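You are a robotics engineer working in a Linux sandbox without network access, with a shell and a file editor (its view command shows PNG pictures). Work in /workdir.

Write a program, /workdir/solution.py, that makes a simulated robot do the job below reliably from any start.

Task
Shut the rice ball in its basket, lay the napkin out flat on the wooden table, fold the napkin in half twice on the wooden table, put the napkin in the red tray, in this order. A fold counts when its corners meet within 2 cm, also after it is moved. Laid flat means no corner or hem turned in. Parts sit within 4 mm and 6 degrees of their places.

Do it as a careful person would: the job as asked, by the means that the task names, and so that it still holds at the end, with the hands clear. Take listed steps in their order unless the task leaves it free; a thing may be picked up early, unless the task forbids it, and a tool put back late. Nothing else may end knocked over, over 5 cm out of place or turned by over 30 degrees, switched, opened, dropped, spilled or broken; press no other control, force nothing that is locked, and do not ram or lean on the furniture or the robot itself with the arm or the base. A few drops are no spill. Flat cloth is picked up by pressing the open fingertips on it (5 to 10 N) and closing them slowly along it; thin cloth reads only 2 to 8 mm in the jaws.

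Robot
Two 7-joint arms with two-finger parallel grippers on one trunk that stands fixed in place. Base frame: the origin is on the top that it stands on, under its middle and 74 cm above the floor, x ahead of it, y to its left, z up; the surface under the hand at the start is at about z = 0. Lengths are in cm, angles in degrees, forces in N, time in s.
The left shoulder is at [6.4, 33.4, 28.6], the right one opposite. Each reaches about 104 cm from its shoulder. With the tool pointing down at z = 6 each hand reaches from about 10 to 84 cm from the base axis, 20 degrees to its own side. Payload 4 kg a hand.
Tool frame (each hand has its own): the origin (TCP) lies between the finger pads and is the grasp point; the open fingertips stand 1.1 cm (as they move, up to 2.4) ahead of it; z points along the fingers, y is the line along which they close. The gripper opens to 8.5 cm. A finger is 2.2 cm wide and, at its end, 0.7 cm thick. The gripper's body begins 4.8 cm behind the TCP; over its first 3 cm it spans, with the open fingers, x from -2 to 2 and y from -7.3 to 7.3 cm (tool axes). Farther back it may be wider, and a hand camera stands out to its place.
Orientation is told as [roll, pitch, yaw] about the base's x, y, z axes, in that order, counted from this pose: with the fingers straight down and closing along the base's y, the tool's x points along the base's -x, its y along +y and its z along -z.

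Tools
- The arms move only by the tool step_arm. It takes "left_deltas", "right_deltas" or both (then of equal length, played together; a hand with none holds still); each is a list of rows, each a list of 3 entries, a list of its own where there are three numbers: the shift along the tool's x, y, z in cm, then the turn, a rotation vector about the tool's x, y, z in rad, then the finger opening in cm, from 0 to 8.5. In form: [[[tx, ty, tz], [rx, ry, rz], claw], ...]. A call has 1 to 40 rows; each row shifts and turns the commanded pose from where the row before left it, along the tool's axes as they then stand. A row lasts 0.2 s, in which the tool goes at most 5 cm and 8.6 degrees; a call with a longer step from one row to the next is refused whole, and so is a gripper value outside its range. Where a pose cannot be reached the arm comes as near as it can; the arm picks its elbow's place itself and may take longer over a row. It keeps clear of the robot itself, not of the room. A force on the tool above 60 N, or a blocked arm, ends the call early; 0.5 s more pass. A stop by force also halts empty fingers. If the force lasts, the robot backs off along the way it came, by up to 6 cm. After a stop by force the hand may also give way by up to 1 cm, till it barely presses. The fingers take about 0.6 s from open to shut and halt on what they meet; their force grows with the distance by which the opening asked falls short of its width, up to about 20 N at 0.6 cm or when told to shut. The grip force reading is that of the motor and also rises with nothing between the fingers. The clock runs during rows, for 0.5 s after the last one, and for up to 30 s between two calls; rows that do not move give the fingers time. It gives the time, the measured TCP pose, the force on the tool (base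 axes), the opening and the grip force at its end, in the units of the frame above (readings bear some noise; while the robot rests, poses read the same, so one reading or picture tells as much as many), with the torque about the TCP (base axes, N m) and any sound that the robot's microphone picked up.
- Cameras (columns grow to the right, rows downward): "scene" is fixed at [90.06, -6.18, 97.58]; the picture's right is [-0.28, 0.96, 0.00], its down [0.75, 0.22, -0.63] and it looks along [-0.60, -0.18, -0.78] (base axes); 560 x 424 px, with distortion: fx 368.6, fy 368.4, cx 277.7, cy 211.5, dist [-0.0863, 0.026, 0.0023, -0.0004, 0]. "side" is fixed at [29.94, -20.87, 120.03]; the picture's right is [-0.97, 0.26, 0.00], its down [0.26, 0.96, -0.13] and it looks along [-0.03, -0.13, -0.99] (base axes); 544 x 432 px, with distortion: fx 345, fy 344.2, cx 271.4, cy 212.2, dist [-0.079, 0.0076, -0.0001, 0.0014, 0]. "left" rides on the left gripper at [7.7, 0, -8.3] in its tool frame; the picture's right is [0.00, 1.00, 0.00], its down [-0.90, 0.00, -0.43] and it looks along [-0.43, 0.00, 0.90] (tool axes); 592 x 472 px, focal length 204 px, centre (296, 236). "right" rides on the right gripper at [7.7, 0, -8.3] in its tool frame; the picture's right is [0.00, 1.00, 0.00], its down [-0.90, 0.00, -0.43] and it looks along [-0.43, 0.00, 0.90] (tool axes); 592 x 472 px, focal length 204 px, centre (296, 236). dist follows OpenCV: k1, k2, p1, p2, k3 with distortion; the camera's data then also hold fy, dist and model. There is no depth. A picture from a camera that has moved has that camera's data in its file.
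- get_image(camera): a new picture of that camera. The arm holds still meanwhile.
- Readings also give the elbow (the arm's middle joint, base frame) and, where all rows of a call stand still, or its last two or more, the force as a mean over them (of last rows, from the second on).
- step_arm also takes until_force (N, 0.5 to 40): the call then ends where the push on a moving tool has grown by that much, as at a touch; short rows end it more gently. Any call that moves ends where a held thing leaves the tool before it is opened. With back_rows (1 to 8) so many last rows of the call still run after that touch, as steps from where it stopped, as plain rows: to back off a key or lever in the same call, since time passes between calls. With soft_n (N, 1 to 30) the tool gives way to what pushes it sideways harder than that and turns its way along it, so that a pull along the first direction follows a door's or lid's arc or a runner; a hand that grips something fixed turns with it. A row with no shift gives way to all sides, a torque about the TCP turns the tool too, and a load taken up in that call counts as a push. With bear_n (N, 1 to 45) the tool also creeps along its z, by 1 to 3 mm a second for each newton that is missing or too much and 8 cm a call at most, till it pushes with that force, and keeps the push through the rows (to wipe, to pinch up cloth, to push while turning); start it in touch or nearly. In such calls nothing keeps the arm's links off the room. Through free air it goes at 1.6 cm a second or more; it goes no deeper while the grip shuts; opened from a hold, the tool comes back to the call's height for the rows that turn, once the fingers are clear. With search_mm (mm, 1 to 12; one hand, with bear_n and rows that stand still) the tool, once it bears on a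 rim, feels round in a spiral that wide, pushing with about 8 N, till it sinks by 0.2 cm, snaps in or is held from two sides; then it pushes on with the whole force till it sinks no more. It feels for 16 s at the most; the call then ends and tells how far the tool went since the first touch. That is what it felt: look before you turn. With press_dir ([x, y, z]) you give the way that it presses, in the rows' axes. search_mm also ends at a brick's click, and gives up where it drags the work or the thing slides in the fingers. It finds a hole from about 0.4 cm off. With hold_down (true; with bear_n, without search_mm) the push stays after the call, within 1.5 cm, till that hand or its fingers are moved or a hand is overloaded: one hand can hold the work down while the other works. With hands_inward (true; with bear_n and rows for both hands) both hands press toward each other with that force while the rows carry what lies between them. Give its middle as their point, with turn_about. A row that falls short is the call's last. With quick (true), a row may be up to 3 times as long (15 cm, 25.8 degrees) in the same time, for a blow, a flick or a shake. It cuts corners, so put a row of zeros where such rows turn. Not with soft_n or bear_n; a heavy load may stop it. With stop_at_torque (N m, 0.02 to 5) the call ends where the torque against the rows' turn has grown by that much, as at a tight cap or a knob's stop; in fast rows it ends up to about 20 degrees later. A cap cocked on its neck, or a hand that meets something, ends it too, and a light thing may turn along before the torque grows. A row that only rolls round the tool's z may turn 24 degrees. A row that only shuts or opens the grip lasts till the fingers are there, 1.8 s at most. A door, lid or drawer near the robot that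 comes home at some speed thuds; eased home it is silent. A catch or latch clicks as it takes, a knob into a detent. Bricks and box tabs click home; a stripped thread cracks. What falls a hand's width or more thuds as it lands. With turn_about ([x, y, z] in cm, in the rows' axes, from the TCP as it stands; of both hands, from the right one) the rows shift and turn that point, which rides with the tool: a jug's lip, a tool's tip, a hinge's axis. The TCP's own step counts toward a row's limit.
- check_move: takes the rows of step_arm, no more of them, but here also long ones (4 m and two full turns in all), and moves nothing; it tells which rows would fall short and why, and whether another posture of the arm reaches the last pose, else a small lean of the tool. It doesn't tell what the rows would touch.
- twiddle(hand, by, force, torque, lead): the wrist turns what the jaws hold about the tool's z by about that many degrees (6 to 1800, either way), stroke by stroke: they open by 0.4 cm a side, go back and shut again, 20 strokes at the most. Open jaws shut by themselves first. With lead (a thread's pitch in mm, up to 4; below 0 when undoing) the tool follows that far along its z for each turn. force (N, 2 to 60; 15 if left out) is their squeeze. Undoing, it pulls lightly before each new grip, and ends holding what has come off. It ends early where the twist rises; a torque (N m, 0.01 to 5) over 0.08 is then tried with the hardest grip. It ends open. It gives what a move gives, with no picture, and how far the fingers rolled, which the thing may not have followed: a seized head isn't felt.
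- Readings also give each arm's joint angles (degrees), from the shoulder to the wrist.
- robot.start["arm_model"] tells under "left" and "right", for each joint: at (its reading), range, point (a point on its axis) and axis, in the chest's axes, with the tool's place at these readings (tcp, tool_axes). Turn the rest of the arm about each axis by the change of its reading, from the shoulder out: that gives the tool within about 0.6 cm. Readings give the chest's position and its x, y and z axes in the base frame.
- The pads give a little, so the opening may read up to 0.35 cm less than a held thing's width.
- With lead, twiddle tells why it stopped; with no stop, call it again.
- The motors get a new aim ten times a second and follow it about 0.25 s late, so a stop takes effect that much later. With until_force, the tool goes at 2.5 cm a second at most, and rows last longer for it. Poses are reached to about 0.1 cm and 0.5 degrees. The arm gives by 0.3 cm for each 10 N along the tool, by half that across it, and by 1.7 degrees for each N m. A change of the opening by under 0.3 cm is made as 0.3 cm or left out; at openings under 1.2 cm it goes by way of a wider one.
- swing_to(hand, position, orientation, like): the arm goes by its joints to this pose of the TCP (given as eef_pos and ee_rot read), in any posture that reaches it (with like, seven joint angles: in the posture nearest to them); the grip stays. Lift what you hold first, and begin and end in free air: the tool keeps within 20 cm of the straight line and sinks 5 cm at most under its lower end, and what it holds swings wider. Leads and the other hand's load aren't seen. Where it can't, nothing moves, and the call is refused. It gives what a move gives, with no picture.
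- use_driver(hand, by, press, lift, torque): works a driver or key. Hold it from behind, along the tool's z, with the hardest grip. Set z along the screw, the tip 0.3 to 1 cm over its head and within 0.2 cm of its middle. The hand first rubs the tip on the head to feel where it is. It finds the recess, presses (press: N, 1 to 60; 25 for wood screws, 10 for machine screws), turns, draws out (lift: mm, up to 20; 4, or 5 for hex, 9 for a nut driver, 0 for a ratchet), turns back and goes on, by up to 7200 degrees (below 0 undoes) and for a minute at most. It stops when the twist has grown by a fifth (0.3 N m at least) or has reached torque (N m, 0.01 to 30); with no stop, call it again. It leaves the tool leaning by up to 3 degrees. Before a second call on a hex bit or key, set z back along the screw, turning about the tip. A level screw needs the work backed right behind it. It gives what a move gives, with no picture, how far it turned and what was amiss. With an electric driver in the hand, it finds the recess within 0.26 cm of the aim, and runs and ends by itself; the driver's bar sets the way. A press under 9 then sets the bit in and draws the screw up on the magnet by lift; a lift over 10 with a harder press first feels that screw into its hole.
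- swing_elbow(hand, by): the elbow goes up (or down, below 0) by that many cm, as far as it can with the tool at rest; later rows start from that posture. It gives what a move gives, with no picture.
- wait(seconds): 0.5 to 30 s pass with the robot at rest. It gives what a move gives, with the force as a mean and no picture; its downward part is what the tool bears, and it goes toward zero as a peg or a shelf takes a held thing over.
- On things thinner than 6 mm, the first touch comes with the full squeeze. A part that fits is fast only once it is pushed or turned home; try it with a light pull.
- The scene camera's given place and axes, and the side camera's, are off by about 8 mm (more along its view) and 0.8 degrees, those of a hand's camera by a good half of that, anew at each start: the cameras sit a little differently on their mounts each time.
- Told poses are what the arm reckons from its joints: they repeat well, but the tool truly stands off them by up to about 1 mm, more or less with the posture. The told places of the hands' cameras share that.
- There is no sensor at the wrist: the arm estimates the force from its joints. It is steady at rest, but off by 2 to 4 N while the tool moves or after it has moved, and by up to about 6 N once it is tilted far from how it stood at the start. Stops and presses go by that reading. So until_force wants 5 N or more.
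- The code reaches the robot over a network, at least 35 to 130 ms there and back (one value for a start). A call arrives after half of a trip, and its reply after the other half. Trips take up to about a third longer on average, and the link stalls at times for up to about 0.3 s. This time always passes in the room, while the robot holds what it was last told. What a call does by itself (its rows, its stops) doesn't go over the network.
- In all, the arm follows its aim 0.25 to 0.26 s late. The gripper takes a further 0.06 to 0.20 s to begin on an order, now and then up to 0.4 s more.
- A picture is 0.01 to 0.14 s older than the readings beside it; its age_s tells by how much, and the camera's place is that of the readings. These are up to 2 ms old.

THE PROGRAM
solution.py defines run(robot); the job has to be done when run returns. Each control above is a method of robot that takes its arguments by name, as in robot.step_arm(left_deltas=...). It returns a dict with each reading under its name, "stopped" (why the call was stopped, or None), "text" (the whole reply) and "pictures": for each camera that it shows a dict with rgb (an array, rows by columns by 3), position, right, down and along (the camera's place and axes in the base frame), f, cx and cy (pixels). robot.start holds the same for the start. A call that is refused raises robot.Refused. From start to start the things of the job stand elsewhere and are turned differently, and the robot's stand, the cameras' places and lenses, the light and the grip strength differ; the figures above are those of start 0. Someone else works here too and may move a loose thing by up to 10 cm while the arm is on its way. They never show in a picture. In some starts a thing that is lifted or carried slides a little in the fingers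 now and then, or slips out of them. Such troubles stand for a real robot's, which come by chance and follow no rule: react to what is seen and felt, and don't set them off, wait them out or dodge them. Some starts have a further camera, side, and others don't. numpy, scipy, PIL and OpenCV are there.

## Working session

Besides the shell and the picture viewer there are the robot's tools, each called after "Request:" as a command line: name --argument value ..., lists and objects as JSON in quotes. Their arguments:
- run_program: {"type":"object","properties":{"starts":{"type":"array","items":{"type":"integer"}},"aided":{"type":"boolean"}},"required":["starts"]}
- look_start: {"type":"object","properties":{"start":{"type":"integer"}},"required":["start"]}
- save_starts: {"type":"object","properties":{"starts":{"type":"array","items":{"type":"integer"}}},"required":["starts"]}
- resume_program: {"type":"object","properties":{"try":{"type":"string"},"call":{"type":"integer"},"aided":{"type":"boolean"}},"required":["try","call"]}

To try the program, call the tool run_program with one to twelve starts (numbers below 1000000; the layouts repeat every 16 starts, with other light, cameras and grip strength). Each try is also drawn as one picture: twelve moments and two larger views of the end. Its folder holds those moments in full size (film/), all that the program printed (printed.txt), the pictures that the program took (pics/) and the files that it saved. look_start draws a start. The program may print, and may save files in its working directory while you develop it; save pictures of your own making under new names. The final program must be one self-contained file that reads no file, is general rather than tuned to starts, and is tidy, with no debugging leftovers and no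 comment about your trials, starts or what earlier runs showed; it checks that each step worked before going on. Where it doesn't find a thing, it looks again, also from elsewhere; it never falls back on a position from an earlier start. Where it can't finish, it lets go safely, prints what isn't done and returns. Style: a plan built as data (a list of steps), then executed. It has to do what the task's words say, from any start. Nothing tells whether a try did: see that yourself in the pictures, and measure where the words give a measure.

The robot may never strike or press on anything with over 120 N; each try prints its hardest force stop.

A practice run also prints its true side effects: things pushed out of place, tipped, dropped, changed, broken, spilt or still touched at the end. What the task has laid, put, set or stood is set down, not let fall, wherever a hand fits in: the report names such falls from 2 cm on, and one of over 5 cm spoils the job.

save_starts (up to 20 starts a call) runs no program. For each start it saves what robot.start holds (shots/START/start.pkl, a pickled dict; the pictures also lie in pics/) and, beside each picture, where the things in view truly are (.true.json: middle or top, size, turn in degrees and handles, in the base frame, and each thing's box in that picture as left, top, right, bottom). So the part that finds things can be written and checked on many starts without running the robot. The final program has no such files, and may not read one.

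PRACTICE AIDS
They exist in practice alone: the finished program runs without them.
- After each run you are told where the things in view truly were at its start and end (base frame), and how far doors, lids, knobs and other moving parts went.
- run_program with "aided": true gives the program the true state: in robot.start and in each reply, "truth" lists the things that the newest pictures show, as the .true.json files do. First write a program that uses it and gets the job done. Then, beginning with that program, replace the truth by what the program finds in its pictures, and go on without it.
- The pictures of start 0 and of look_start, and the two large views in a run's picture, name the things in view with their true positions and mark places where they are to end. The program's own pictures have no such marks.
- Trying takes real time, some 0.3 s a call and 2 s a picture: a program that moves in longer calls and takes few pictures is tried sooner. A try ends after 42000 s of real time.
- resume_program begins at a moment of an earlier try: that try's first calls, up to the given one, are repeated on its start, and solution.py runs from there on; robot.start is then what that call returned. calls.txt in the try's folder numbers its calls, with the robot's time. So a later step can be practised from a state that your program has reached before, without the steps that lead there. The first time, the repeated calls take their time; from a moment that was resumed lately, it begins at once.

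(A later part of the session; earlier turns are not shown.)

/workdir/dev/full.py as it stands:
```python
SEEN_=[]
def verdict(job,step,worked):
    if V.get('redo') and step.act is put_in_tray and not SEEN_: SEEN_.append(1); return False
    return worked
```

```bash
cd /workdir && cat src/90_plan.py src/60_job.py src/50_cloth_hands.py
```

```text
# ---------------------------------------------------------------- the plan

def empty_hands(job):
    rig = job.rig
    if rig.gap("right") > max(1.5, rig.asked["right"] + 0.05):
        set_down(rig, "right")
    drop_cloth(rig)
    return True


def rest_hands(job):
    return job.rig.travel_all({hand: job.rest_pose(hand) for hand in HANDS})


# A step's act tells whether it was seen to work. If not, the plan goes back to the step named
# as back, or tries the same one again, unless the step has failed as often as it may.
Step = namedtuple("Step", "name act tries back", defaults=[None])

CLEAR_TRAY = "see that the tray is empty"
LAY_OUT = "lay the napkin out flat"
TO_EDGE = "slide the napkin's end over the table's edge"
TRAY_BACK = Step("slide the tray back", return_tray, 2)
HANDS_CLEAR = Step("take the hands clear", rest_hands, 2)
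PLAN = [
    Step("find the table's edges and the tray", look_about, 2),
    Step("put the rice ball in the basket", put_ball_in_basket, 6),
    Step("put the lid on the basket", shut_basket, 6),
    Step(CLEAR_TRAY, clear_tray, 10),
    Step("slide the tray aside", make_room, 3),
    Step(LAY_OUT, lay_out, 60),
    Step("see that the corners that will go under lie flat", choose_lower_half, 20, LAY_OUT),
    Step("fold the napkin in half", fold_once, 10, LAY_OUT),
    Step(TO_EDGE, slide_to_edge, 8, LAY_OUT),
    Step("fold the napkin in half again", fold_again, 8, TO_EDGE),
    Step("check both folds", check_folds, 12, CLEAR_TRAY),
    Step("turn the napkin's open side to the front", turn_square, 8, CLEAR_TRAY),
    Step("slide that side over the table's edge", square_to_edge, 6, CLEAR_TRAY),
    Step("bring the tray", bring_tray, 3),
    Step("put the napkin in the tray", put_in_tray, 7, CLEAR_TRAY),
    TRAY_BACK,
    HANDS_CLEAR,
]
RETREAT = [Step("set down what the hands hold", empty_hands, 1), TRAY_BACK, HANDS_CLEAR]


def execute(job, plan):
    """Works through the plan; gives what stopped it and the names of the steps that are not done."""
    names, left, index = [step.name for step in plan], [step.tries for step in plan], 0
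    while index < len(plan):
        step = plan[index]
        try:
            worked = step.act(job)
        except (Failed, job.rig.robot.Refused) as trouble:
            log('FAILED', trouble)  #DEV
            return trouble, names[index:]
        log('STEP', step.act.__name__, worked, 't=%.0f' % job.rig.state['time_s'], 'call', job.rig.robot.n)  #DEV
        worked = verdict(job, step, worked)  #DEV
        if job.rig.state['time_s'] > V.get('tmax', 900) and step.act in (lay_out, clear_tray): return 'dev', names[index:index + 1]  #DEV
        if worked:
            index += 1
            continue
        print("Not yet: %s." % step.name)
        left[index] -= 1
        if not left[index]:
            return "no try is left", names[index:]
        index = names.index(step.back or step.name)
    return None, []


def run(robot):
    robot = Spy(robot); log('LAYOUT', layout() if 'rice basket' in TRUTH else None)  #DEV
    job = Job(robot)
    trouble, undone = execute(job, PLAN)
    if undone:
        undone = [name for name in undone if name not in (step.name for step in RETREAT)]
        for step in RETREAT:
            undone += execute(job, [step])[1]
    print("Not done (%s): %s." % (trouble, "; ".join(undone)) if undone else "The job is done.")
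    log('END', 't=%.0f' % job.rig.state['time_s'], 'real', _time.time() - robot.t0)  #DEV


# ---------------------------------------------------------------- looking about

class Job:
    """The robot, and what it has found out about the things on the table."""

    def __init__(self, robot):
        self.rig = Rig(robot)
        self.table = self.tray = self.tray_home = self.cloth = self.lengths = self.phase = None
        self.places = {}
        self.layings = self.foldings = 0

    def picture_over(self, hand, xy, height, yaw=None, lean=5.0):
        self.rig.travel(hand, self.rig.look_pose(hand, xy, height, yaw, lean))
        return self.rig.picture(hand)

    def rest_pose(self, hand):
        """A place at the hand's own side, out of the other's way and view."""
        xy = (37.0, 27.0 if hand == "left" else -36.0)
        return pose(xy, 24.0, self.rig.free_yaw(hand, xy))

    def rest(self, hand):
        if dist(self.rig.pose(hand).p, self.rest_pose(hand).p) > 2.0:
            self.rig.travel(hand, self.rest_pose(hand))

    def lookouts(self):
        """Two rounds of spots from above which the right hand's camera sees all of the table; the nearest first."""
        corner, here = np.array([self.table.front, self.table.right]), self.rig.pose("right").p[:2]
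        rounds = (((-13.0, 14.0), (-38.0, 18.0), (-20.0, 48.0), (-20.0, 82.0)),
                  ((-8.0, 30.0), (-25.0, 8.0), (-30.0, 34.0), (-12.0, 64.0)))
        return [spot for spots in rounds for spot in sorted(corner + spots, key=lambda at: dist(at, here))]

    def cloth_in(self, picture, centre, half, z=0.1, beside_tray=True, least=60.0):
        view = TopView(picture, centre, half, z)
        allowed = self.table.holds(view.grid, -0.1)
        for arm in self.rig.arms.values():
            allowed &= np.linalg.norm(view.grid - arm.base, axis=-1) > 7.0
        tray = self.tray.covers(view.grid, 0.7)
        cloth = Cloth.find(view, allowed & ~tray if beside_tray else allowed, least, tray)
        show(cloth)  #DEV
        return cloth

    def view_cloth(self, centre, height, half, z=0.1, hand="right", yaw=None, **options):
        """Looks down on the napkin with one hand's camera, the other hand being out of the way."""
        rig = self.rig
        above = rig.look_pose(hand, centre, height, rig.free_yaw(hand, centre, 90) if yaw is None else yaw)
        rig.travel_all({OTHER[hand]: self.rest_pose(OTHER[hand]), hand: above})
        self.cloth = self.cloth_in(rig.picture(hand), centre, half, z, **options)
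        if self.cloth:
            self.places["napkin"] = self.cloth.middle
        return self.cloth

    def cloth_below(self, hand, z=0.1):
        """The part of the napkin around the place that the hand hovers over."""
        return self.cloth_in(self.rig.picture(hand), self.rig.pose(hand).tips, 11.0, z, least=12.0)

    def has_room(self, spot):
        """Whether the open jaws can be pressed on the table there."""
        return bool(self.table.holds(spot, -0.3) and spot[1] > self.table.right + 9.0 and not self.tray.covers(spot, 4.0)
                    and all(dist(spot, arm.base) > 13.0 for arm in self.rig.arms.values())
                    and dist(spot, self.places.get("basket", (np.inf, 0.0))) > 12.0)

    @property
    def tray_place(self):
        """Where the tray stands while the napkin is worked on: in front of the left arm."""
        return np.array([self.table.front - 19.0, min(27.5, self.table.left - TRAY / 2 - 2.0)])

    @property
    def work_place(self):
        """The middle of the clear part of the table, where the napkin is laid out."""
        return np.array([self.table.front - 20.5, self.tray_place[1] - 34.5])


def calibrate(rig, hand):
    """Finds how the hand's camera sits on its mount, from two pictures that agree."""
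    found, spot = [], rig.arms[hand].base + (26.0, -8.0)
    for shift, z in ((0.0, 13.0), (3.0, 15.0), (0.0, 18.0), (6.0, 17.0), (3.0, 22.0)):
        rig.travel(hand, pose(spot + (shift, 0.0), z, 90.0), gap=8.5)
        error = mount_error(rig.picture(hand), rig.pose(hand), rig.gap(hand))
        log('   CAL', hand, None if error is None else np.round(error * 10))  #DEV
        if error is not None:
            agreeing = [e for e in found if dist(e, error) < 0.15]
            if agreeing:
                rig.mounts[hand] += (agreeing[0] + error) / 2
                return
            found.append(error)
    if found:
        rig.mounts[hand] += np.median(found, axis=0)


def look_about(job):
    """Calibrates both hand cameras and finds the table's edges and the tray."""
    for hand in HANDS:
        calibrate(job.rig, hand)
    for spot, height in (((40.0, 18.0), 46.0), ((44.0, 20.0), 38.0), ((40.0, 8.0), 50.0), ((46.0, 14.0), 42.0)):
        picture = job.picture_over("left", spot, height, 180.0)
        job.table = job.table or find_table(picture)
        job.tray = job.table and find_tray(picture, job.table, spot, 40.0)
        log('   TABLE', job.table and np.array(job.table) - TRUTH.get('wooden table', {}).get('top', [0, 0])[:2] - [39.85, 69.5])  #DEV
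        if job.tray:
            return True
    return False


# ---------------------------------------------------------------- the tray

def look_at_tray(job):
    last = job.tray.middle
    for shift, height in (((2.0, -6.0), 38.0), ((4.0, -10.0), 46.0), ((4.0, -20.0), 46.0), ((10.0, -2.0), 46.0)):
        spot = np.maximum(np.minimum(last + shift, (50.0, job.table.left - 20.0)), (36.0, -12.0))
        tray = find_tray(job.picture_over("left", spot, height, 180.0), job.table, last, 32.0)
        log('   TRAY', tray and tray.middle, tray and tray.turn, TRUTH.get('red tray', {}).get('centre'), TRUTH.get('red tray', {}).get('yaw'))  #DEV
        if tray:
            job.tray = tray
            return tray
    raise Failed("the tray is not to be seen")


def slide_tray(job, goal, within):
    """Takes the tray by its rim and slides it along the table, till it is seen to stand at the goal."""
    rig = job.rig
    if rig.pose("right").p[1] > -34.0:
        job.rest("right")
    for attempt in range(5):
        tray = look_at_tray(job)
        turn = wrap(goal.turn - tray.turn, 90.0)
        if dist(tray.middle, goal.middle) < within and abs(turn) < 4.0:
            return True
        if attempt < 4 and rig.travel("left", tray.rim_pose(6.5), gap=3.2, over=10.0):
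            if rig.go("left", tray.rim_pose(3.4), speed=2.5, until_force=12.0):
                rig.fingers(["left"], [0.0, 0.0])
                if rig.gap("left") > 0.15:
                    job.tray_home = job.tray_home or tray
                    halfway = (min(tray.middle[0], goal.middle[0]), (tray.middle[1] + goal.middle[1]) / 2)
                    way = Tray(np.array(halfway), tray.turn + turn / 2), Tray(goal.middle, tray.turn + turn)
                    rig.go("left", *[at.rim_pose(3.4) for at in way], speed=3.0)
                    job.tray = goal
                rig.fingers(["left"], [2.5])
            rig.rise(["left"])
    return False


def make_room(job):
    return slide_tray(job, Tray(job.tray_place, 0.0), 1.5)


def return_tray(job):
    return job.tray_home is None or slide_tray(job, job.tray_home, 1.5)


# ---------------------------------------------------------------- handling cloth

EMPTY, CRAMMED = 0.08, 1.6      # the jaws read less with no cloth in them, and more only with something else

# The opening at the start of a pinch, how hard the fingertips bear on the cloth, and the steps in which they close.
Pinch = namedtuple("Pinch", "opening press step")
DEEP = Pinch(5.0, 9.0, 0.6)
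FINE = Pinch(3.2, 13.0, 0.33)
CORNER = Pinch(6.0, 6.0, 0.5)


def holding(rig, hands):
    return all(EMPTY < rig.gap(h) < CRAMMED for h in hands)


def hover(rig, grips, opening, height=2.5):
    return rig.travel_all({h: g.shifted(z=height) for h, g in grips.items()}, gap=opening)


def touch_down(rig, grips, opening):
    """Brings the fingertips just above the cloth; gives what each hand's force reads there."""
    shorter = 1.3 * (opening / 8.5) ** 3
    rig.sweep({h: [g.shifted(z=0.4 - shorter)] for h, g in grips.items()}, 2.5, gap=opening)
    return {h: float(np.clip(rig.force(h)[2], -2.0, 5.0)) for h in grips}


def pinch(rig, grips, kind, drifts=None):
    """From above: presses the open fingertips down and closes them, while each hand moves by its drift.

    The jaws shut fully only when they are off the table, so it ends with a slight lift.
    """
    bias = touch_down(rig, grips, kind.opening)
    force = kind.press + float(np.mean(list(bias.values())))
    gaps = [*np.arange(kind.opening - kind.step, 1.19, -kind.step), 0.0]
    rig.fingers(grips, [kind.opening] * 5, bear_n=force)
    rig.fingers(grips, gaps, drifts, bear_n=force)
    rig.fingers(grips, [0.0], bear_n=force)
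    rig.sweep({h: [rig.pose(h).shifted(z=0.5)] for h in grips}, 0.6)
    log('   PINCH', [rig.gap(h) for h in grips], 'bias', list(bias.values())); nap('pinched')  #DEV
    return holding(rig, grips)


def draw_along(rig, ways, opening):
    """Presses the fingertips lightly on the cloth at the first pose of each way, and draws it through the others."""
    force = 4.0 + float(np.mean(list(touch_down(rig, {h: way[0] for h, way in ways.items()}, opening).values())))
    rig.fingers(ways, [opening] * 6, bear_n=force)
    offsets = {h: rig.pose(h).p - way[0].p for h, way in ways.items()}
    rig.play(rig.rows({h: [at._replace(p=at.p + offsets[h]) for at in way[1:]] for h, way in ways.items()}, 1.0), bear_n=force)
    rig.rise(ways, 6.0)
    nap('stroked')  #DEV


def stroke(rig, spots, shift):
    """Draws the cloth along the table with both hands, which part a little on the way."""
    apart, ways = 0.4 * unit(spots["left"] - spots["right"]), {}
    for hand, spot in spots.items():
        yaw = rig.pick_yaw(hand, spot, 0.0)
        lean = max((rig.reachable(hand, at, 0.0, yaw).lean for at in (spot, spot + shift)), key=np.linalg.norm)
        ways[hand] = [tip_pose(at, 0.0, yaw, lean) for at in (spot, spot + shift + SIDE[hand] * apart)]
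    hover(rig, {h: way[0] for h, way in ways.items()}, 2.0)
    draw_along(rig, ways, 2.0)


def let_go(rig, hands):
    rig.fingers(hands, [2.0, 3.5, 5.0])
    rig.rise(hands)


def drop_cloth(rig):
    """Lowers whatever cloth is in the jaws to the table, lets go of it and leaves both hands in free air."""
    hands = [h for h in HANDS if rig.asked[h] < 1.0]
    high = {h: [rig.reachable(h, rig.pose(h).tips, 1.5, rig.pose(h).yaw, level=False)] for h in hands
            if holding(rig, [h]) and rig.pose(h).tips[2] > 2.5}
    if high:
        rig.sweep(high, 2.5, until_force=8.0)
    if hands:
        let_go(rig, hands)


class Pair:
    """Both hands, with the cloth hanging from the line between them.

    The line's heading runs from the left hand to the right one. A hand keeps its angle
    to that line, unless it is given the angle that it is to take.
    """

    def __init__(self, rig, **angles):
        self.rig = rig
        self.measure()
        self.yaws = {h: rig.pose(h).yaw - self.line for h in HANDS}
        for hand, angle in angles.items():
            self.yaws[hand] += wrap(angle - self.yaws[hand], 180.0)

    def measure(self):
        a, b = (self.rig.pose(h).tips for h in HANDS)
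        self.middle, self.height = (a + b)[:2] / 2, (a + b)[2] / 2
        self.line, self.width = wrap(heading(b - a) + 90.0) - 90.0, dist(a, b)

    def poses(self, middle, height, line=None, width=None):
        line, width = self.line if line is None else line, width or self.width
        return {h: self.rig.reachable(h, middle - side * toward(line) * width / 2, height, line + self.yaws[h], level=False)
                for h, side in zip(HANDS, (1, -1))}

    def sweep(self, stations, speed, **options):
        arrived = self.rig.sweep({h: [poses[h] for poses in stations] for h in HANDS}, speed, **options)
        self.measure()
        return arrived

    def hang(self, middle, height, line, width):
        """Lifts the cloth and carries it to where it is to be laid from."""
        stations = [{h: self.rig.pose(h).shifted(z=0.12 * height) for h in HANDS}]
        for moved, risen, widened in ((0.3, 0.6, 0.5), (0.7, 0.95, 1.0), (1.0, 1.0, 1.0)):
            stations.append(self.poses(self.middle + (middle - self.middle) * moved, height * risen,
                                       self.line + (line - self.line) * moved,
                                       self.width + (width - self.width) * widened))
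        arrived = self.sweep(stations, 3.5)
        for hand in HANDS:
            self.rig.raise_elbow(hand)
        nap('hung')  #DEV
        return arrived

    def tighten(self, most):
        """Draws the hands apart till the cloth is taut between them."""
        self.sweep([self.poses(self.middle, self.height, width=most)], 0.4, until_force=6.0)
        log('   TIGHT to', self.width, 'most', most, str(self.rig.state['stopped'])[:30], [self.rig.gap(h) for h in HANDS])  #DEV
        if self.rig.state["stopped"]:
            self.width -= 1.0

    def follow(self, way, path, speed=3.0):
        """Moves to the line's left (way 1) or right, along a path of distances and heights."""
        ahead = left_of(toward(self.line)) * way
        arrived = self.sweep([self.poses(self.middle + ahead * gone, height) for gone, height in path], speed)
        nap('laid')  #DEV
        return arrived

    def lay(self, way, run, end=0.3, speed=3.0):
        """Brushes the hanging hem over the table and lays the rest down after it."""
        path = ((5.0, self.height - 2.8), ((run + 3.5) / 2, (self.height + end) / 2 - 0.3), (run - 1.5, end + 2.2), (run, end))
        return self.follow(way, path, speed)
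```

```bash
cd /workdir && cat src/36_weave_view.py src/35_cloth_view.py dev/hooks.py dev/full.py
```

```text
class Weave:
    """The lattice of blue checks on the napkin's top layer; it maps the table to the cloth and back.

    Cloth coordinates are in cm, the first running roughly along x and the second along y.
    """

    def __init__(self, cloth):
        self.cloth = cloth
        view = cloth.view
        blue = (view.warmth < np.mean(np.percentile(view.warmth[cloth.mask], [10, 50]))) & cloth.mask
        _, _, stats, middles = cv2.connectedComponentsWithStats(view.morph(blue, cv2.MORPH_OPEN, 0.3).astype(np.uint8))
        size = stats[:, cv2.CC_STAT_AREA] * (view.step / CHECK) ** 2
        self.places, self.marks = self.chain(view.place(middles[(size > 0.4) & (size < 1.5)]))

    @staticmethod
    def chain(spots):
        """Numbers the spots from the middle outward, each by its step from a neighbour."""
        steps = (spots[:, None] - spots[None]).reshape(-1, 2) @ [1.0, 1.0j]
        steps = steps[abs(abs(steps) - 2 * CHECK) < 0.5]
        if len(steps) < 8:
            return np.zeros((0, 2)), np.zeros((0, 2))
        first = toward(np.degrees(np.angle((steps ** 4).sum())) / 4)
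        frame = 2 * CHECK * np.array([first, left_of(first)])
        found = {(0, 0): int(np.linalg.norm(spots - spots.mean(0), axis=1).argmin())}
        queue = [(0, 0)]
        for i, k in queue:
            for step in ((1, 0), (0, 1), (-1, 0), (0, -1)):
                cell = (i + step[0], k + step[1])
                off = np.linalg.norm(spots - spots[found[i, k]] - step @ frame, axis=1)
                if cell not in found and off.min() < 0.9 and off.argmin() not in found.values():
                    found[cell] = int(off.argmin())
                    queue.append(cell)
        return spots[list(found.values())], 2 * CHECK * np.array(list(found), float)

    @staticmethod
    def carry(points, source, target):
        """Maps points by the affine map that fits the pairs nearest to each."""
        offset = source[None] - np.atleast_2d(points)[:, None]
        far = (offset ** 2).sum(-1)
        weight = np.exp((far.min(1, keepdims=True) - far) / 18.0) + 1e-4
        design = np.concatenate([np.ones(far.shape + (1,)), offset], -1)
        weighted = (design * weight[..., None]).transpose(0, 2, 1)
        fit = np.linalg.solve(weighted @ design + 1e-6 * np.eye(3), weighted @ target)
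        return fit[:, 0].reshape(np.shape(points))

    def on_table(self, marks):
        return self.carry(marks, self.marks, self.places)

    def on_cloth(self, places):
        return self.carry(places, self.places, self.marks)

    @property
    def whole(self):
        """Whether every row and every column of blue checks shows."""
        return len(self.marks) >= 85 and np.allclose(np.ptp(self.marks, axis=0), NAPKIN - 2 * CHECK)

    @property
    def middle(self):
        """The napkin's middle in cloth coordinates; it lies half a check off the middle of the blue ones."""
        checks = (self.marks.min(0) + self.marks.max(0)) / 2
        seen = np.percentile(self.on_cloth(self.cloth.outline[::3]), [10, 90], axis=0).mean(0)
        return checks - np.where(checks > seen, 1, -1) * CHECK / 2

    def shortfall(self, place):
        """By how much the outline falls short of the napkin's corner that is nearest to the place."""
        middle = self.middle
        way = unit(np.sign(self.on_cloth(place) - middle))
        return NAPKIN / 2 ** 0.5 - ((self.on_cloth(self.cloth.outline) - middle) @ way).max()

    def spread_out(self, within):
        """Whether all of the napkin shows: the blue checks, and every corner and hem around them."""
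        if not self.whole:
            return False
        border = abs(self.on_cloth(self.cloth.outline) - self.middle)
        hems = border[border.min(1) < NAPKIN / 2 - 2.5].max(1)
        log('   SHORT', np.array([self.shortfall(c) for c in self.cloth.quad()]), NAPKIN / 2 - hems.min())  #DEV
        return max(map(self.shortfall, self.cloth.quad())) < within and hems.min() > NAPKIN / 2 - 0.9

    def misfit(self, corner, signs):
        """How far the layers of the folded napkin lie off the top one, whose open corner points along the signs.

        A lower layer may stand out beyond the hems; if it falls short of them, the top one is too large.
        """
        beyond = (self.on_cloth(self.cloth.outline) - corner) * signs
        sections = [beyond[abs(beyond[:, 1 - k] + 3.0) < 2.0, k] for k in (0, 1)]
        if min(map(len, sections)) < 10:
            return np.inf
        log('   MARK peek/far', *[np.array([np.percentile(s, 90), -np.percentile(s, 25) - NAPKIN / 2]) for s in sections])  #DEV
        return np.hypot(*[max(np.percentile(s, 90), -np.percentile(s, 25) - NAPKIN / 2 - 0.3) for s in sections])

    def corner_whole(self, corner, signs):
        """Whether the check at a corner, which points along the signs, has its own colour and no edge running across it."""
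        view, out = self.cloth.view, unit(signs)
        line = corner - np.outer(np.arange(0.85, 1.9, 0.1), out)
        strips = [self.on_table(line + aside * left_of(out)) for aside in np.arange(-0.25, 0.3, 0.1)]
        shade = np.log(view.at(view.light, strips)).mean(0)
        own, twin = view.at(view.warmth, self.on_table(np.array([line[1], corner - 2.5 * CHECK * np.array(signs)])))
        log('   MARK corner', signs, 'hue %.2f steep %.2f' % (own - twin, abs(shade[3:] - shade[:-3]).max()), corner_truth(self.on_table(corner)))  #DEV
        return abs(own - twin) < 0.3 and abs(shade[3:] - shade[:-3]).max() < 0.13

    def middle_line(self, inset):
        """The rear and the front end of the line between two rows of checks that halves the napkin."""
        outline = self.on_cloth(self.cloth.outline[::3])
        across = (np.round(np.percentile(outline[:, 1], [8, 92]).mean() / CHECK - 0.5) + 0.5) * CHECK
        along = outline[abs(outline[:, 1] - across) < 2.5, 0]
        return self.on_table(np.array([[along.min() + inset, across], [along.max() - inset, across]]))


def crease_offset(picture, at, nearest):
    """The step from the jaws' middle to the border between two rows of checks.

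    The checks are read on both sides of the jaws, from nearest outward, so that it
    works over the flat cloth and on a ridge that has been pinched up alike.
    """
    view = TopView(picture, at.tips, 7.0, step=0.05)
    across = unit(at.axes[:2, 1])
    strip = at.tips[:2] - np.outer(np.arange(0.0, 1.2, 0.1), toward(at.yaw))
    waves = 1.0
    for side in (1, -1):
        steps = side * (nearest + np.arange(0.025, 2 * CHECK, 0.05))
        shade = view.at(view.warmth, strip[:, None] + np.outer(steps, across)).mean(0)
        waves = waves * (shade @ np.exp(1j * np.pi * steps / CHECK))
    return across * np.angle(-waves) * CHECK / (2 * np.pi)


def drift(before, after, place, way):
    """How far the checks around a place have been dragged along way between two pictures, up to a check and a half."""
    along, across = np.arange(-2 * CHECK, 2 * CHECK, CHECK / 6), np.arange(-CHECK, CHECK, CHECK / 6)
    patch = place + along[:, None, None] * way + across[:, None] * left_of(way)
    waves = []
    for picture in (before, after):
        view = TopView(picture, place, 5.0, 0.35)
        shade = view.at(view.warmth, patch).mean(1)
        waves.append((shade - shade.mean()) @ np.exp(1j * np.pi * along / CHECK))
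    return 1.0 + wrap(np.angle(waves[1] / waves[0]) * CHECK / np.pi - 1.0, 2 * CHECK)


def highest_edge(pictures, spot, radius, floor):
    """How far above the floor the highest edges around a spot are, from two pictures taken side by side."""
    way, heights, fits = unit((pictures[1]["position"] - pictures[0]["position"])[:2]), np.arange(-0.3, 3.3, 0.1), []
    for z in heights:
        views = [TopView(picture, spot, radius + 0.5, floor + z, 0.07) for picture in pictures]
        first, second = (np.tensordot(way, np.gradient(np.dstack([np.log(view.light), view.warmth]), view.step, axis=(0, 1)), 1)
                         for view in views)
        shared, total = (cv2.GaussianBlur(power.sum(-1), (0, 0), 2.0) for power in (2 * first * second, first ** 2 + second ** 2))
        fits.append(shared / (total + 0.15))
    clear = (np.max(fits, axis=0) > 0.6) & (np.linalg.norm(views[0].grid - spot, axis=-1) < radius)
    found = np.sort(heights[np.argmax(fits, axis=0)][clear])
    return found[-18] if len(found) > 18 else np.inf


# ---------------------------------------------------------------- seeing the napkin

NAPKIN = 35.0            # side of the napkin
CHECK = NAPKIN / 20      # side of one of its checks

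# u and v run along the two edges; match tells how well the checks fit a true corner that lies
# flat, and blue which of the two edges has a blue stripe along it.
Corner = namedtuple("Corner", "tip u v match blue")


class Cloth:
    """The napkin as one top view shows it."""

    def __init__(self, view, mask):
        self.view, self.mask = view, mask
        self.outline = view.outline(mask)
        self.area = mask.sum() * view.step ** 2
        self.middle = view.grid[mask].mean(0)
        self.depth = view.distance_from(~mask)
        self.corners = sorted(self.find_corners(), key=lambda c: -c.match)

    @classmethod
    def find(cls, view, allowed, least, glossy):
        """The blue checks and the pale ones among them, told by their colour from the wood and from gleams on the tray."""
        usable = view.seen & allowed
        lit = usable & (view.light > 45)
        if lit.sum() < 500:
            return None
        wood = np.percentile(view.warmth[lit], 85)
        blue = view.morph(usable & (view.warmth < wood - 0.95) & (view.rgb[..., 2] > 45), cv2.MORPH_OPEN, 0.2)
        if blue.sum() * view.step ** 2 < least / 5:
            return None
        away = view.distance_from(blue)
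        core = view.morph(blue, cv2.MORPH_CLOSE, 2.0)
        white = np.percentile(view.warmth[core], 85)
        around = (lit & (away > 3.5) & (away < 8.0) & (abs(view.warmth - wood) < 0.3)).astype(np.float32)
        window = (int(20 / view.step),) * 2
        local = (cv2.blur(view.warmth * around, window) + 1e-3 * wood) / (cv2.blur(around, window) + 1e-3)
        bright = view.light > 0.3 * np.percentile(view.light[core], 85)
        pale = usable & (view.warmth < (white + local) / 2) & (away < 3.2) & (bright | core)
        pale &= ~glossy | (view.redness < np.percentile(view.redness[core], 85) + 0.06)
        mask = filled_part(view.morph(pale, cv2.MORPH_OPEN, 0.2), blue)
        return cls(view, mask) if mask.sum() * view.step ** 2 > least else None

    def weave(self, tip, u, v, size=5.2):
        """How well the checks fit those of a corner at tip, and which edges are blue."""
        a, b = np.meshgrid(*[np.arange(0.3, size, 0.2)] * 2, indexing="ij")
        seen = -self.view.at(self.view.warmth, tip + a[..., None] * u + b[..., None] * v)
        seen = unit(seen - seen.mean())
        fits = []
        for blue in ((0, 0), (0, 1), (1, 0), (1, 1)):
            p, q = (b // CHECK + blue[0]) % 2, (a // CHECK + blue[1]) % 2
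            model = 0.25 * (p + q) + 0.5 * p * q
            fits.append((float((unit(model - model.mean()) * seen).sum()), blue))
        return max(fits)

    def find_corners(self):
        line, count = self.outline, len(self.outline)
        ahead, behind = np.roll(line, -25, 0) - line, line - np.roll(line, 25, 0)
        turn = np.degrees(np.arctan2(cross(behind, ahead), (behind * ahead).sum(1)))
        for i in np.flatnonzero((turn > 45) & (turn == maximum_filter1d(turn, 31, mode="wrap"))):
            a, u = fit_line(line[(i + np.arange(6, 50)) % count])
            b, v = fit_line(line[(i - np.arange(6, 50)) % count])
            angle = np.degrees(np.arctan2(cross(u, v), u @ v))
            if 25 < angle < 140:
                tip = a + u * cross(b - a, v) / cross(u, v)
                tip = tip if dist(tip, line[i]) < 1.0 else line[i]
                match, blue = self.weave(tip, u, v)
                yield Corner(tip, u, v, match - max(0.0, abs(angle - 90) - 28) / 100, blue)

    def quad(self):
        """The four points of the outline that span the most, anticlockwise."""
        points = self.outline[::2]
        hull = points[np.sort(cv2.convexHull(points.astype(np.float32), returnPoints=False)[:, 0])]
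        across = hull[None] - hull[:, None]
        sides = cross(across[:, :, None], across[:, None, :])
        i, k = np.unravel_index(np.argmax(sides.max(2) - sides.min(2)), sides.shape[:2])
        return hull[[i, sides[i, k].argmin(), k, sides[i, k].argmax()]]

    def ends(self):
        """The rear and the front pair of those four points, the left one of each first."""
        corners = sorted(self.quad(), key=lambda p: p[0])
        return [np.array(sorted(pair, key=lambda p: -p[1])) for pair in (corners[:2], corners[2:])]

    def corner_at(self, point, within=1.5):
        near = [c for c in self.corners if dist(c.tip, point) < within]
        return near[0] if near else None


# ---- dev overlay
import time as _time, json as _json, builtins as _b
_LOG=open('log.txt','a')
def log(*a):
    _LOG.write(' '.join(str(np.round(x,1).tolist()) if isinstance(x,np.ndarray) else ('%.2f'%x if isinstance(x,float) else str(x)) for x in a).replace(', ',',')+'\n'); _LOG.flush()
TRUTH={}
class Spy:
    def __init__(s,r):
        s.r=r; s.Refused=r.Refused; s.start=s.last=r.start; s.n=0; s.t0=_time.time(); s.keep(r.start)
    def keep(s,o):
        for x in o.get('truth') or []: TRUTH[x['name']]=x
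    def __getattr__(s,name):
        f=getattr(s.r,name)
        def call(**kw):
            s.n+=1
            try: o=f(**kw)
            except s.Refused as e:
                log('#%d'%s.n,name,'REFUSED',str(e)[:200]); raise
            s.keep(o)
            if name=='get_image':
                p=o['pictures'][kw['camera']]
                cv2.imwrite('p%03d_%s.png'%(s.n,kw['camera']),p['rgb'][...,::-1])
                _json.dump({'cam':{k:(v.tolist() if isinstance(v,np.ndarray) else v) for k,v in p.items() if k!='rgb'},'truth':TRUTH,'state':{k:v for k,v in getattr(s,'last',s.start).items() if k.startswith(('left_','right_'))}},open('p%03d_%s.json'%(s.n,kw['camera']),'w'))
                log('#%d'%s.n,'pic',kw['camera'])
            elif name!='check_move':
                s.last=o
                hs=[h for h in HANDS if h+'_deltas' in kw or kw.get('hand')==h]
                extra=[l for l in o['text'].split('\n') if not l.startswith(('left_','right_','chest','time_s','left joints','right joints'))]
                log('#%d t=%.1f %s'%(s.n,o['time_s'],name[:5]),*['%s %s %s g%.2f/%.0f F%s el%s j7=%.0f'%(h[0].upper(),np.round(o[h+'_eef_pos'],1).tolist(),np.round(o[h+'_ee_rot']).astype(int).tolist(),o[h+'_finger_gap'],o[h+'_grasp_force'],np.round(o[h+'_force']).astype(int).tolist(),np.round(o[h+'_elbow']).astype(int).tolist(),o[h+'_joint angles'][6]) for h in hs],'!! '+' / '.join(extra)[:260] if extra else '')
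            return o
        return call
def nap(tag=''):
    n=TRUTH.get('napkin')
< truncated lines 276-331 >
```

```bash
cd /workdir && sed -n 32,100p dev/hooks.py; cat dev/full.py; ls runs | tail -30 | tr '\n' ' '
```

```text
            return o
        return call
def nap(tag=''):
    n=TRUTH.get('napkin')
    if n: log('   NAP',tag,n['own_corners'],n['lies_open'],'top',n['top_z'])
def own(): return np.array(TRUTH['napkin']['own_corners'],float) if 'napkin' in TRUTH else np.zeros((4,3))
LAY=[[42.8, -52.2], [45.5, -45.8], [43.6, -55.7], [45.6, -49.8], [45.1, -48.1], [50.1, -52.0], [46.8, -57.5], [46.9, -50.3], [43.1, -49.0], [47.6, -50.3], [46.6, -53.7], [43.1, -51.7], [50.1, -47.3], [44.1, -49.5], [44.6, -47.0], [50.4, -50.7]]
def layout():
    return int(np.argmin(np.linalg.norm(np.array(LAY)-TRUTH['rice basket']['centre'][:2],axis=1)))
def mismatch(tag):
    if 'napkin' in TRUTH:
        oc=own(); log('   MISS',tag,sorted(round(dist(oc[i],oc[j]),1) for i in range(4) for j in range(i)),'top',TRUTH['napkin']['top_z'],'open',TRUTH['napkin']['lies_open'])
SHOWN=[0]
def show(cl):
    SHOWN[0]+=1; nap('v%02d'%SHOWN[0])
    if cl is not None: cv2.imwrite('v%02d.png'%SHOWN[0],draw(cl,own() if 'napkin' in TRUTH else np.zeros((0,3))))
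def resumed(robot):
    robot=Spy(robot); job=Job(robot); T=TRUTH; job.rig.picture('scene'); tb=T['wooden table']['top']
    job.table=Table(tb[0]+39.85,tb[1]+69.5); job.tray=job.tray_home=Tray(np.array(T['red tray']['centre'][:2]),wrap(T['red tray']['yaw'],90))
    job.rig.mounts={h:np.array(m) for h,m in MOUNTS[layout()].items()}; job.places['napkin']=C()
    return job
def stack(tag):
    if 'napkin' not in TRUTH: return
    c=own(); m=np.median(c[:,:2],0)
    log('   ST',tag,'%.1f/%.1f'%(max(dist(a,b) for a in c for b in c),max(dist(a[:2],b[:2]) for a in c for b in c)),' '.join('(%.1f %.1f|%.1f)'%(*(p[:2]-m),p[2]) for p in c),'o%.2f t%.1f'%(TRUTH['napkin']['lies_open'],TRUTH['napkin']['top_z']))
def truth_of(name): return np.array(TRUTH.get({'rice ball':'sticky rice ball','lid':'woven lid','basket':'rice basket'}[name],{}).get('centre',[0,0])[:2])
def C(): return np.array(TRUTH['napkin']['centre'][:2])
def rel(rig,tag):
    if 'napkin' not in TRUTH: return
    c=own(); out=[]
    for h in HANDS:
        at=rig.pose(h)
        for i in range(4):
            if dist(c[i],at.tips)<7: out.append('%s c%d %s'%(h[0],i,np.round((c[i]-at.tips)@at.axes,1).tolist()))
    log('   MARK rel',tag,*out)
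def corner_truth(p):
    c=own(); return np.array([np.r_[x[:2]-p,x[2]] for x in c if dist(x[:2],p)<6])
def flat_note(job,within):
    cloth=job.cloth; log('   FLAT? area %.3f' % (cloth.area / NAPKIN ** 2), 'marks', len(Weave(cloth).marks), 'spread', Weave(cloth).spread_out(within), TRUTH.get('napkin', {}).get('lies_open'), 'off', cloth.middle - job.work_place)
def blind(job):
    c=own(); return max(dist(a,b) for a in c for b in c)<V['blind']
SEEN_=[]
def verdict(job,step,worked):
    if V.get('redo') and step.act is put_in_tray and not SEEN_: SEEN_.append(1); return False
    return worked
090_start276 090_start277 090_start278 090_start279 090_start280 090_start281 090_start282 090_start283 091_start300 091_start301 091_start302 091_start303 091_start304 091_start305 091_start306 091_start307 091_start308 091_start309 091_start310 091_start311 092_start312 092_start313 092_start314 092_start315 092_start316 092_start317 092_start318 092_start319 092_start320 092_start321 
```

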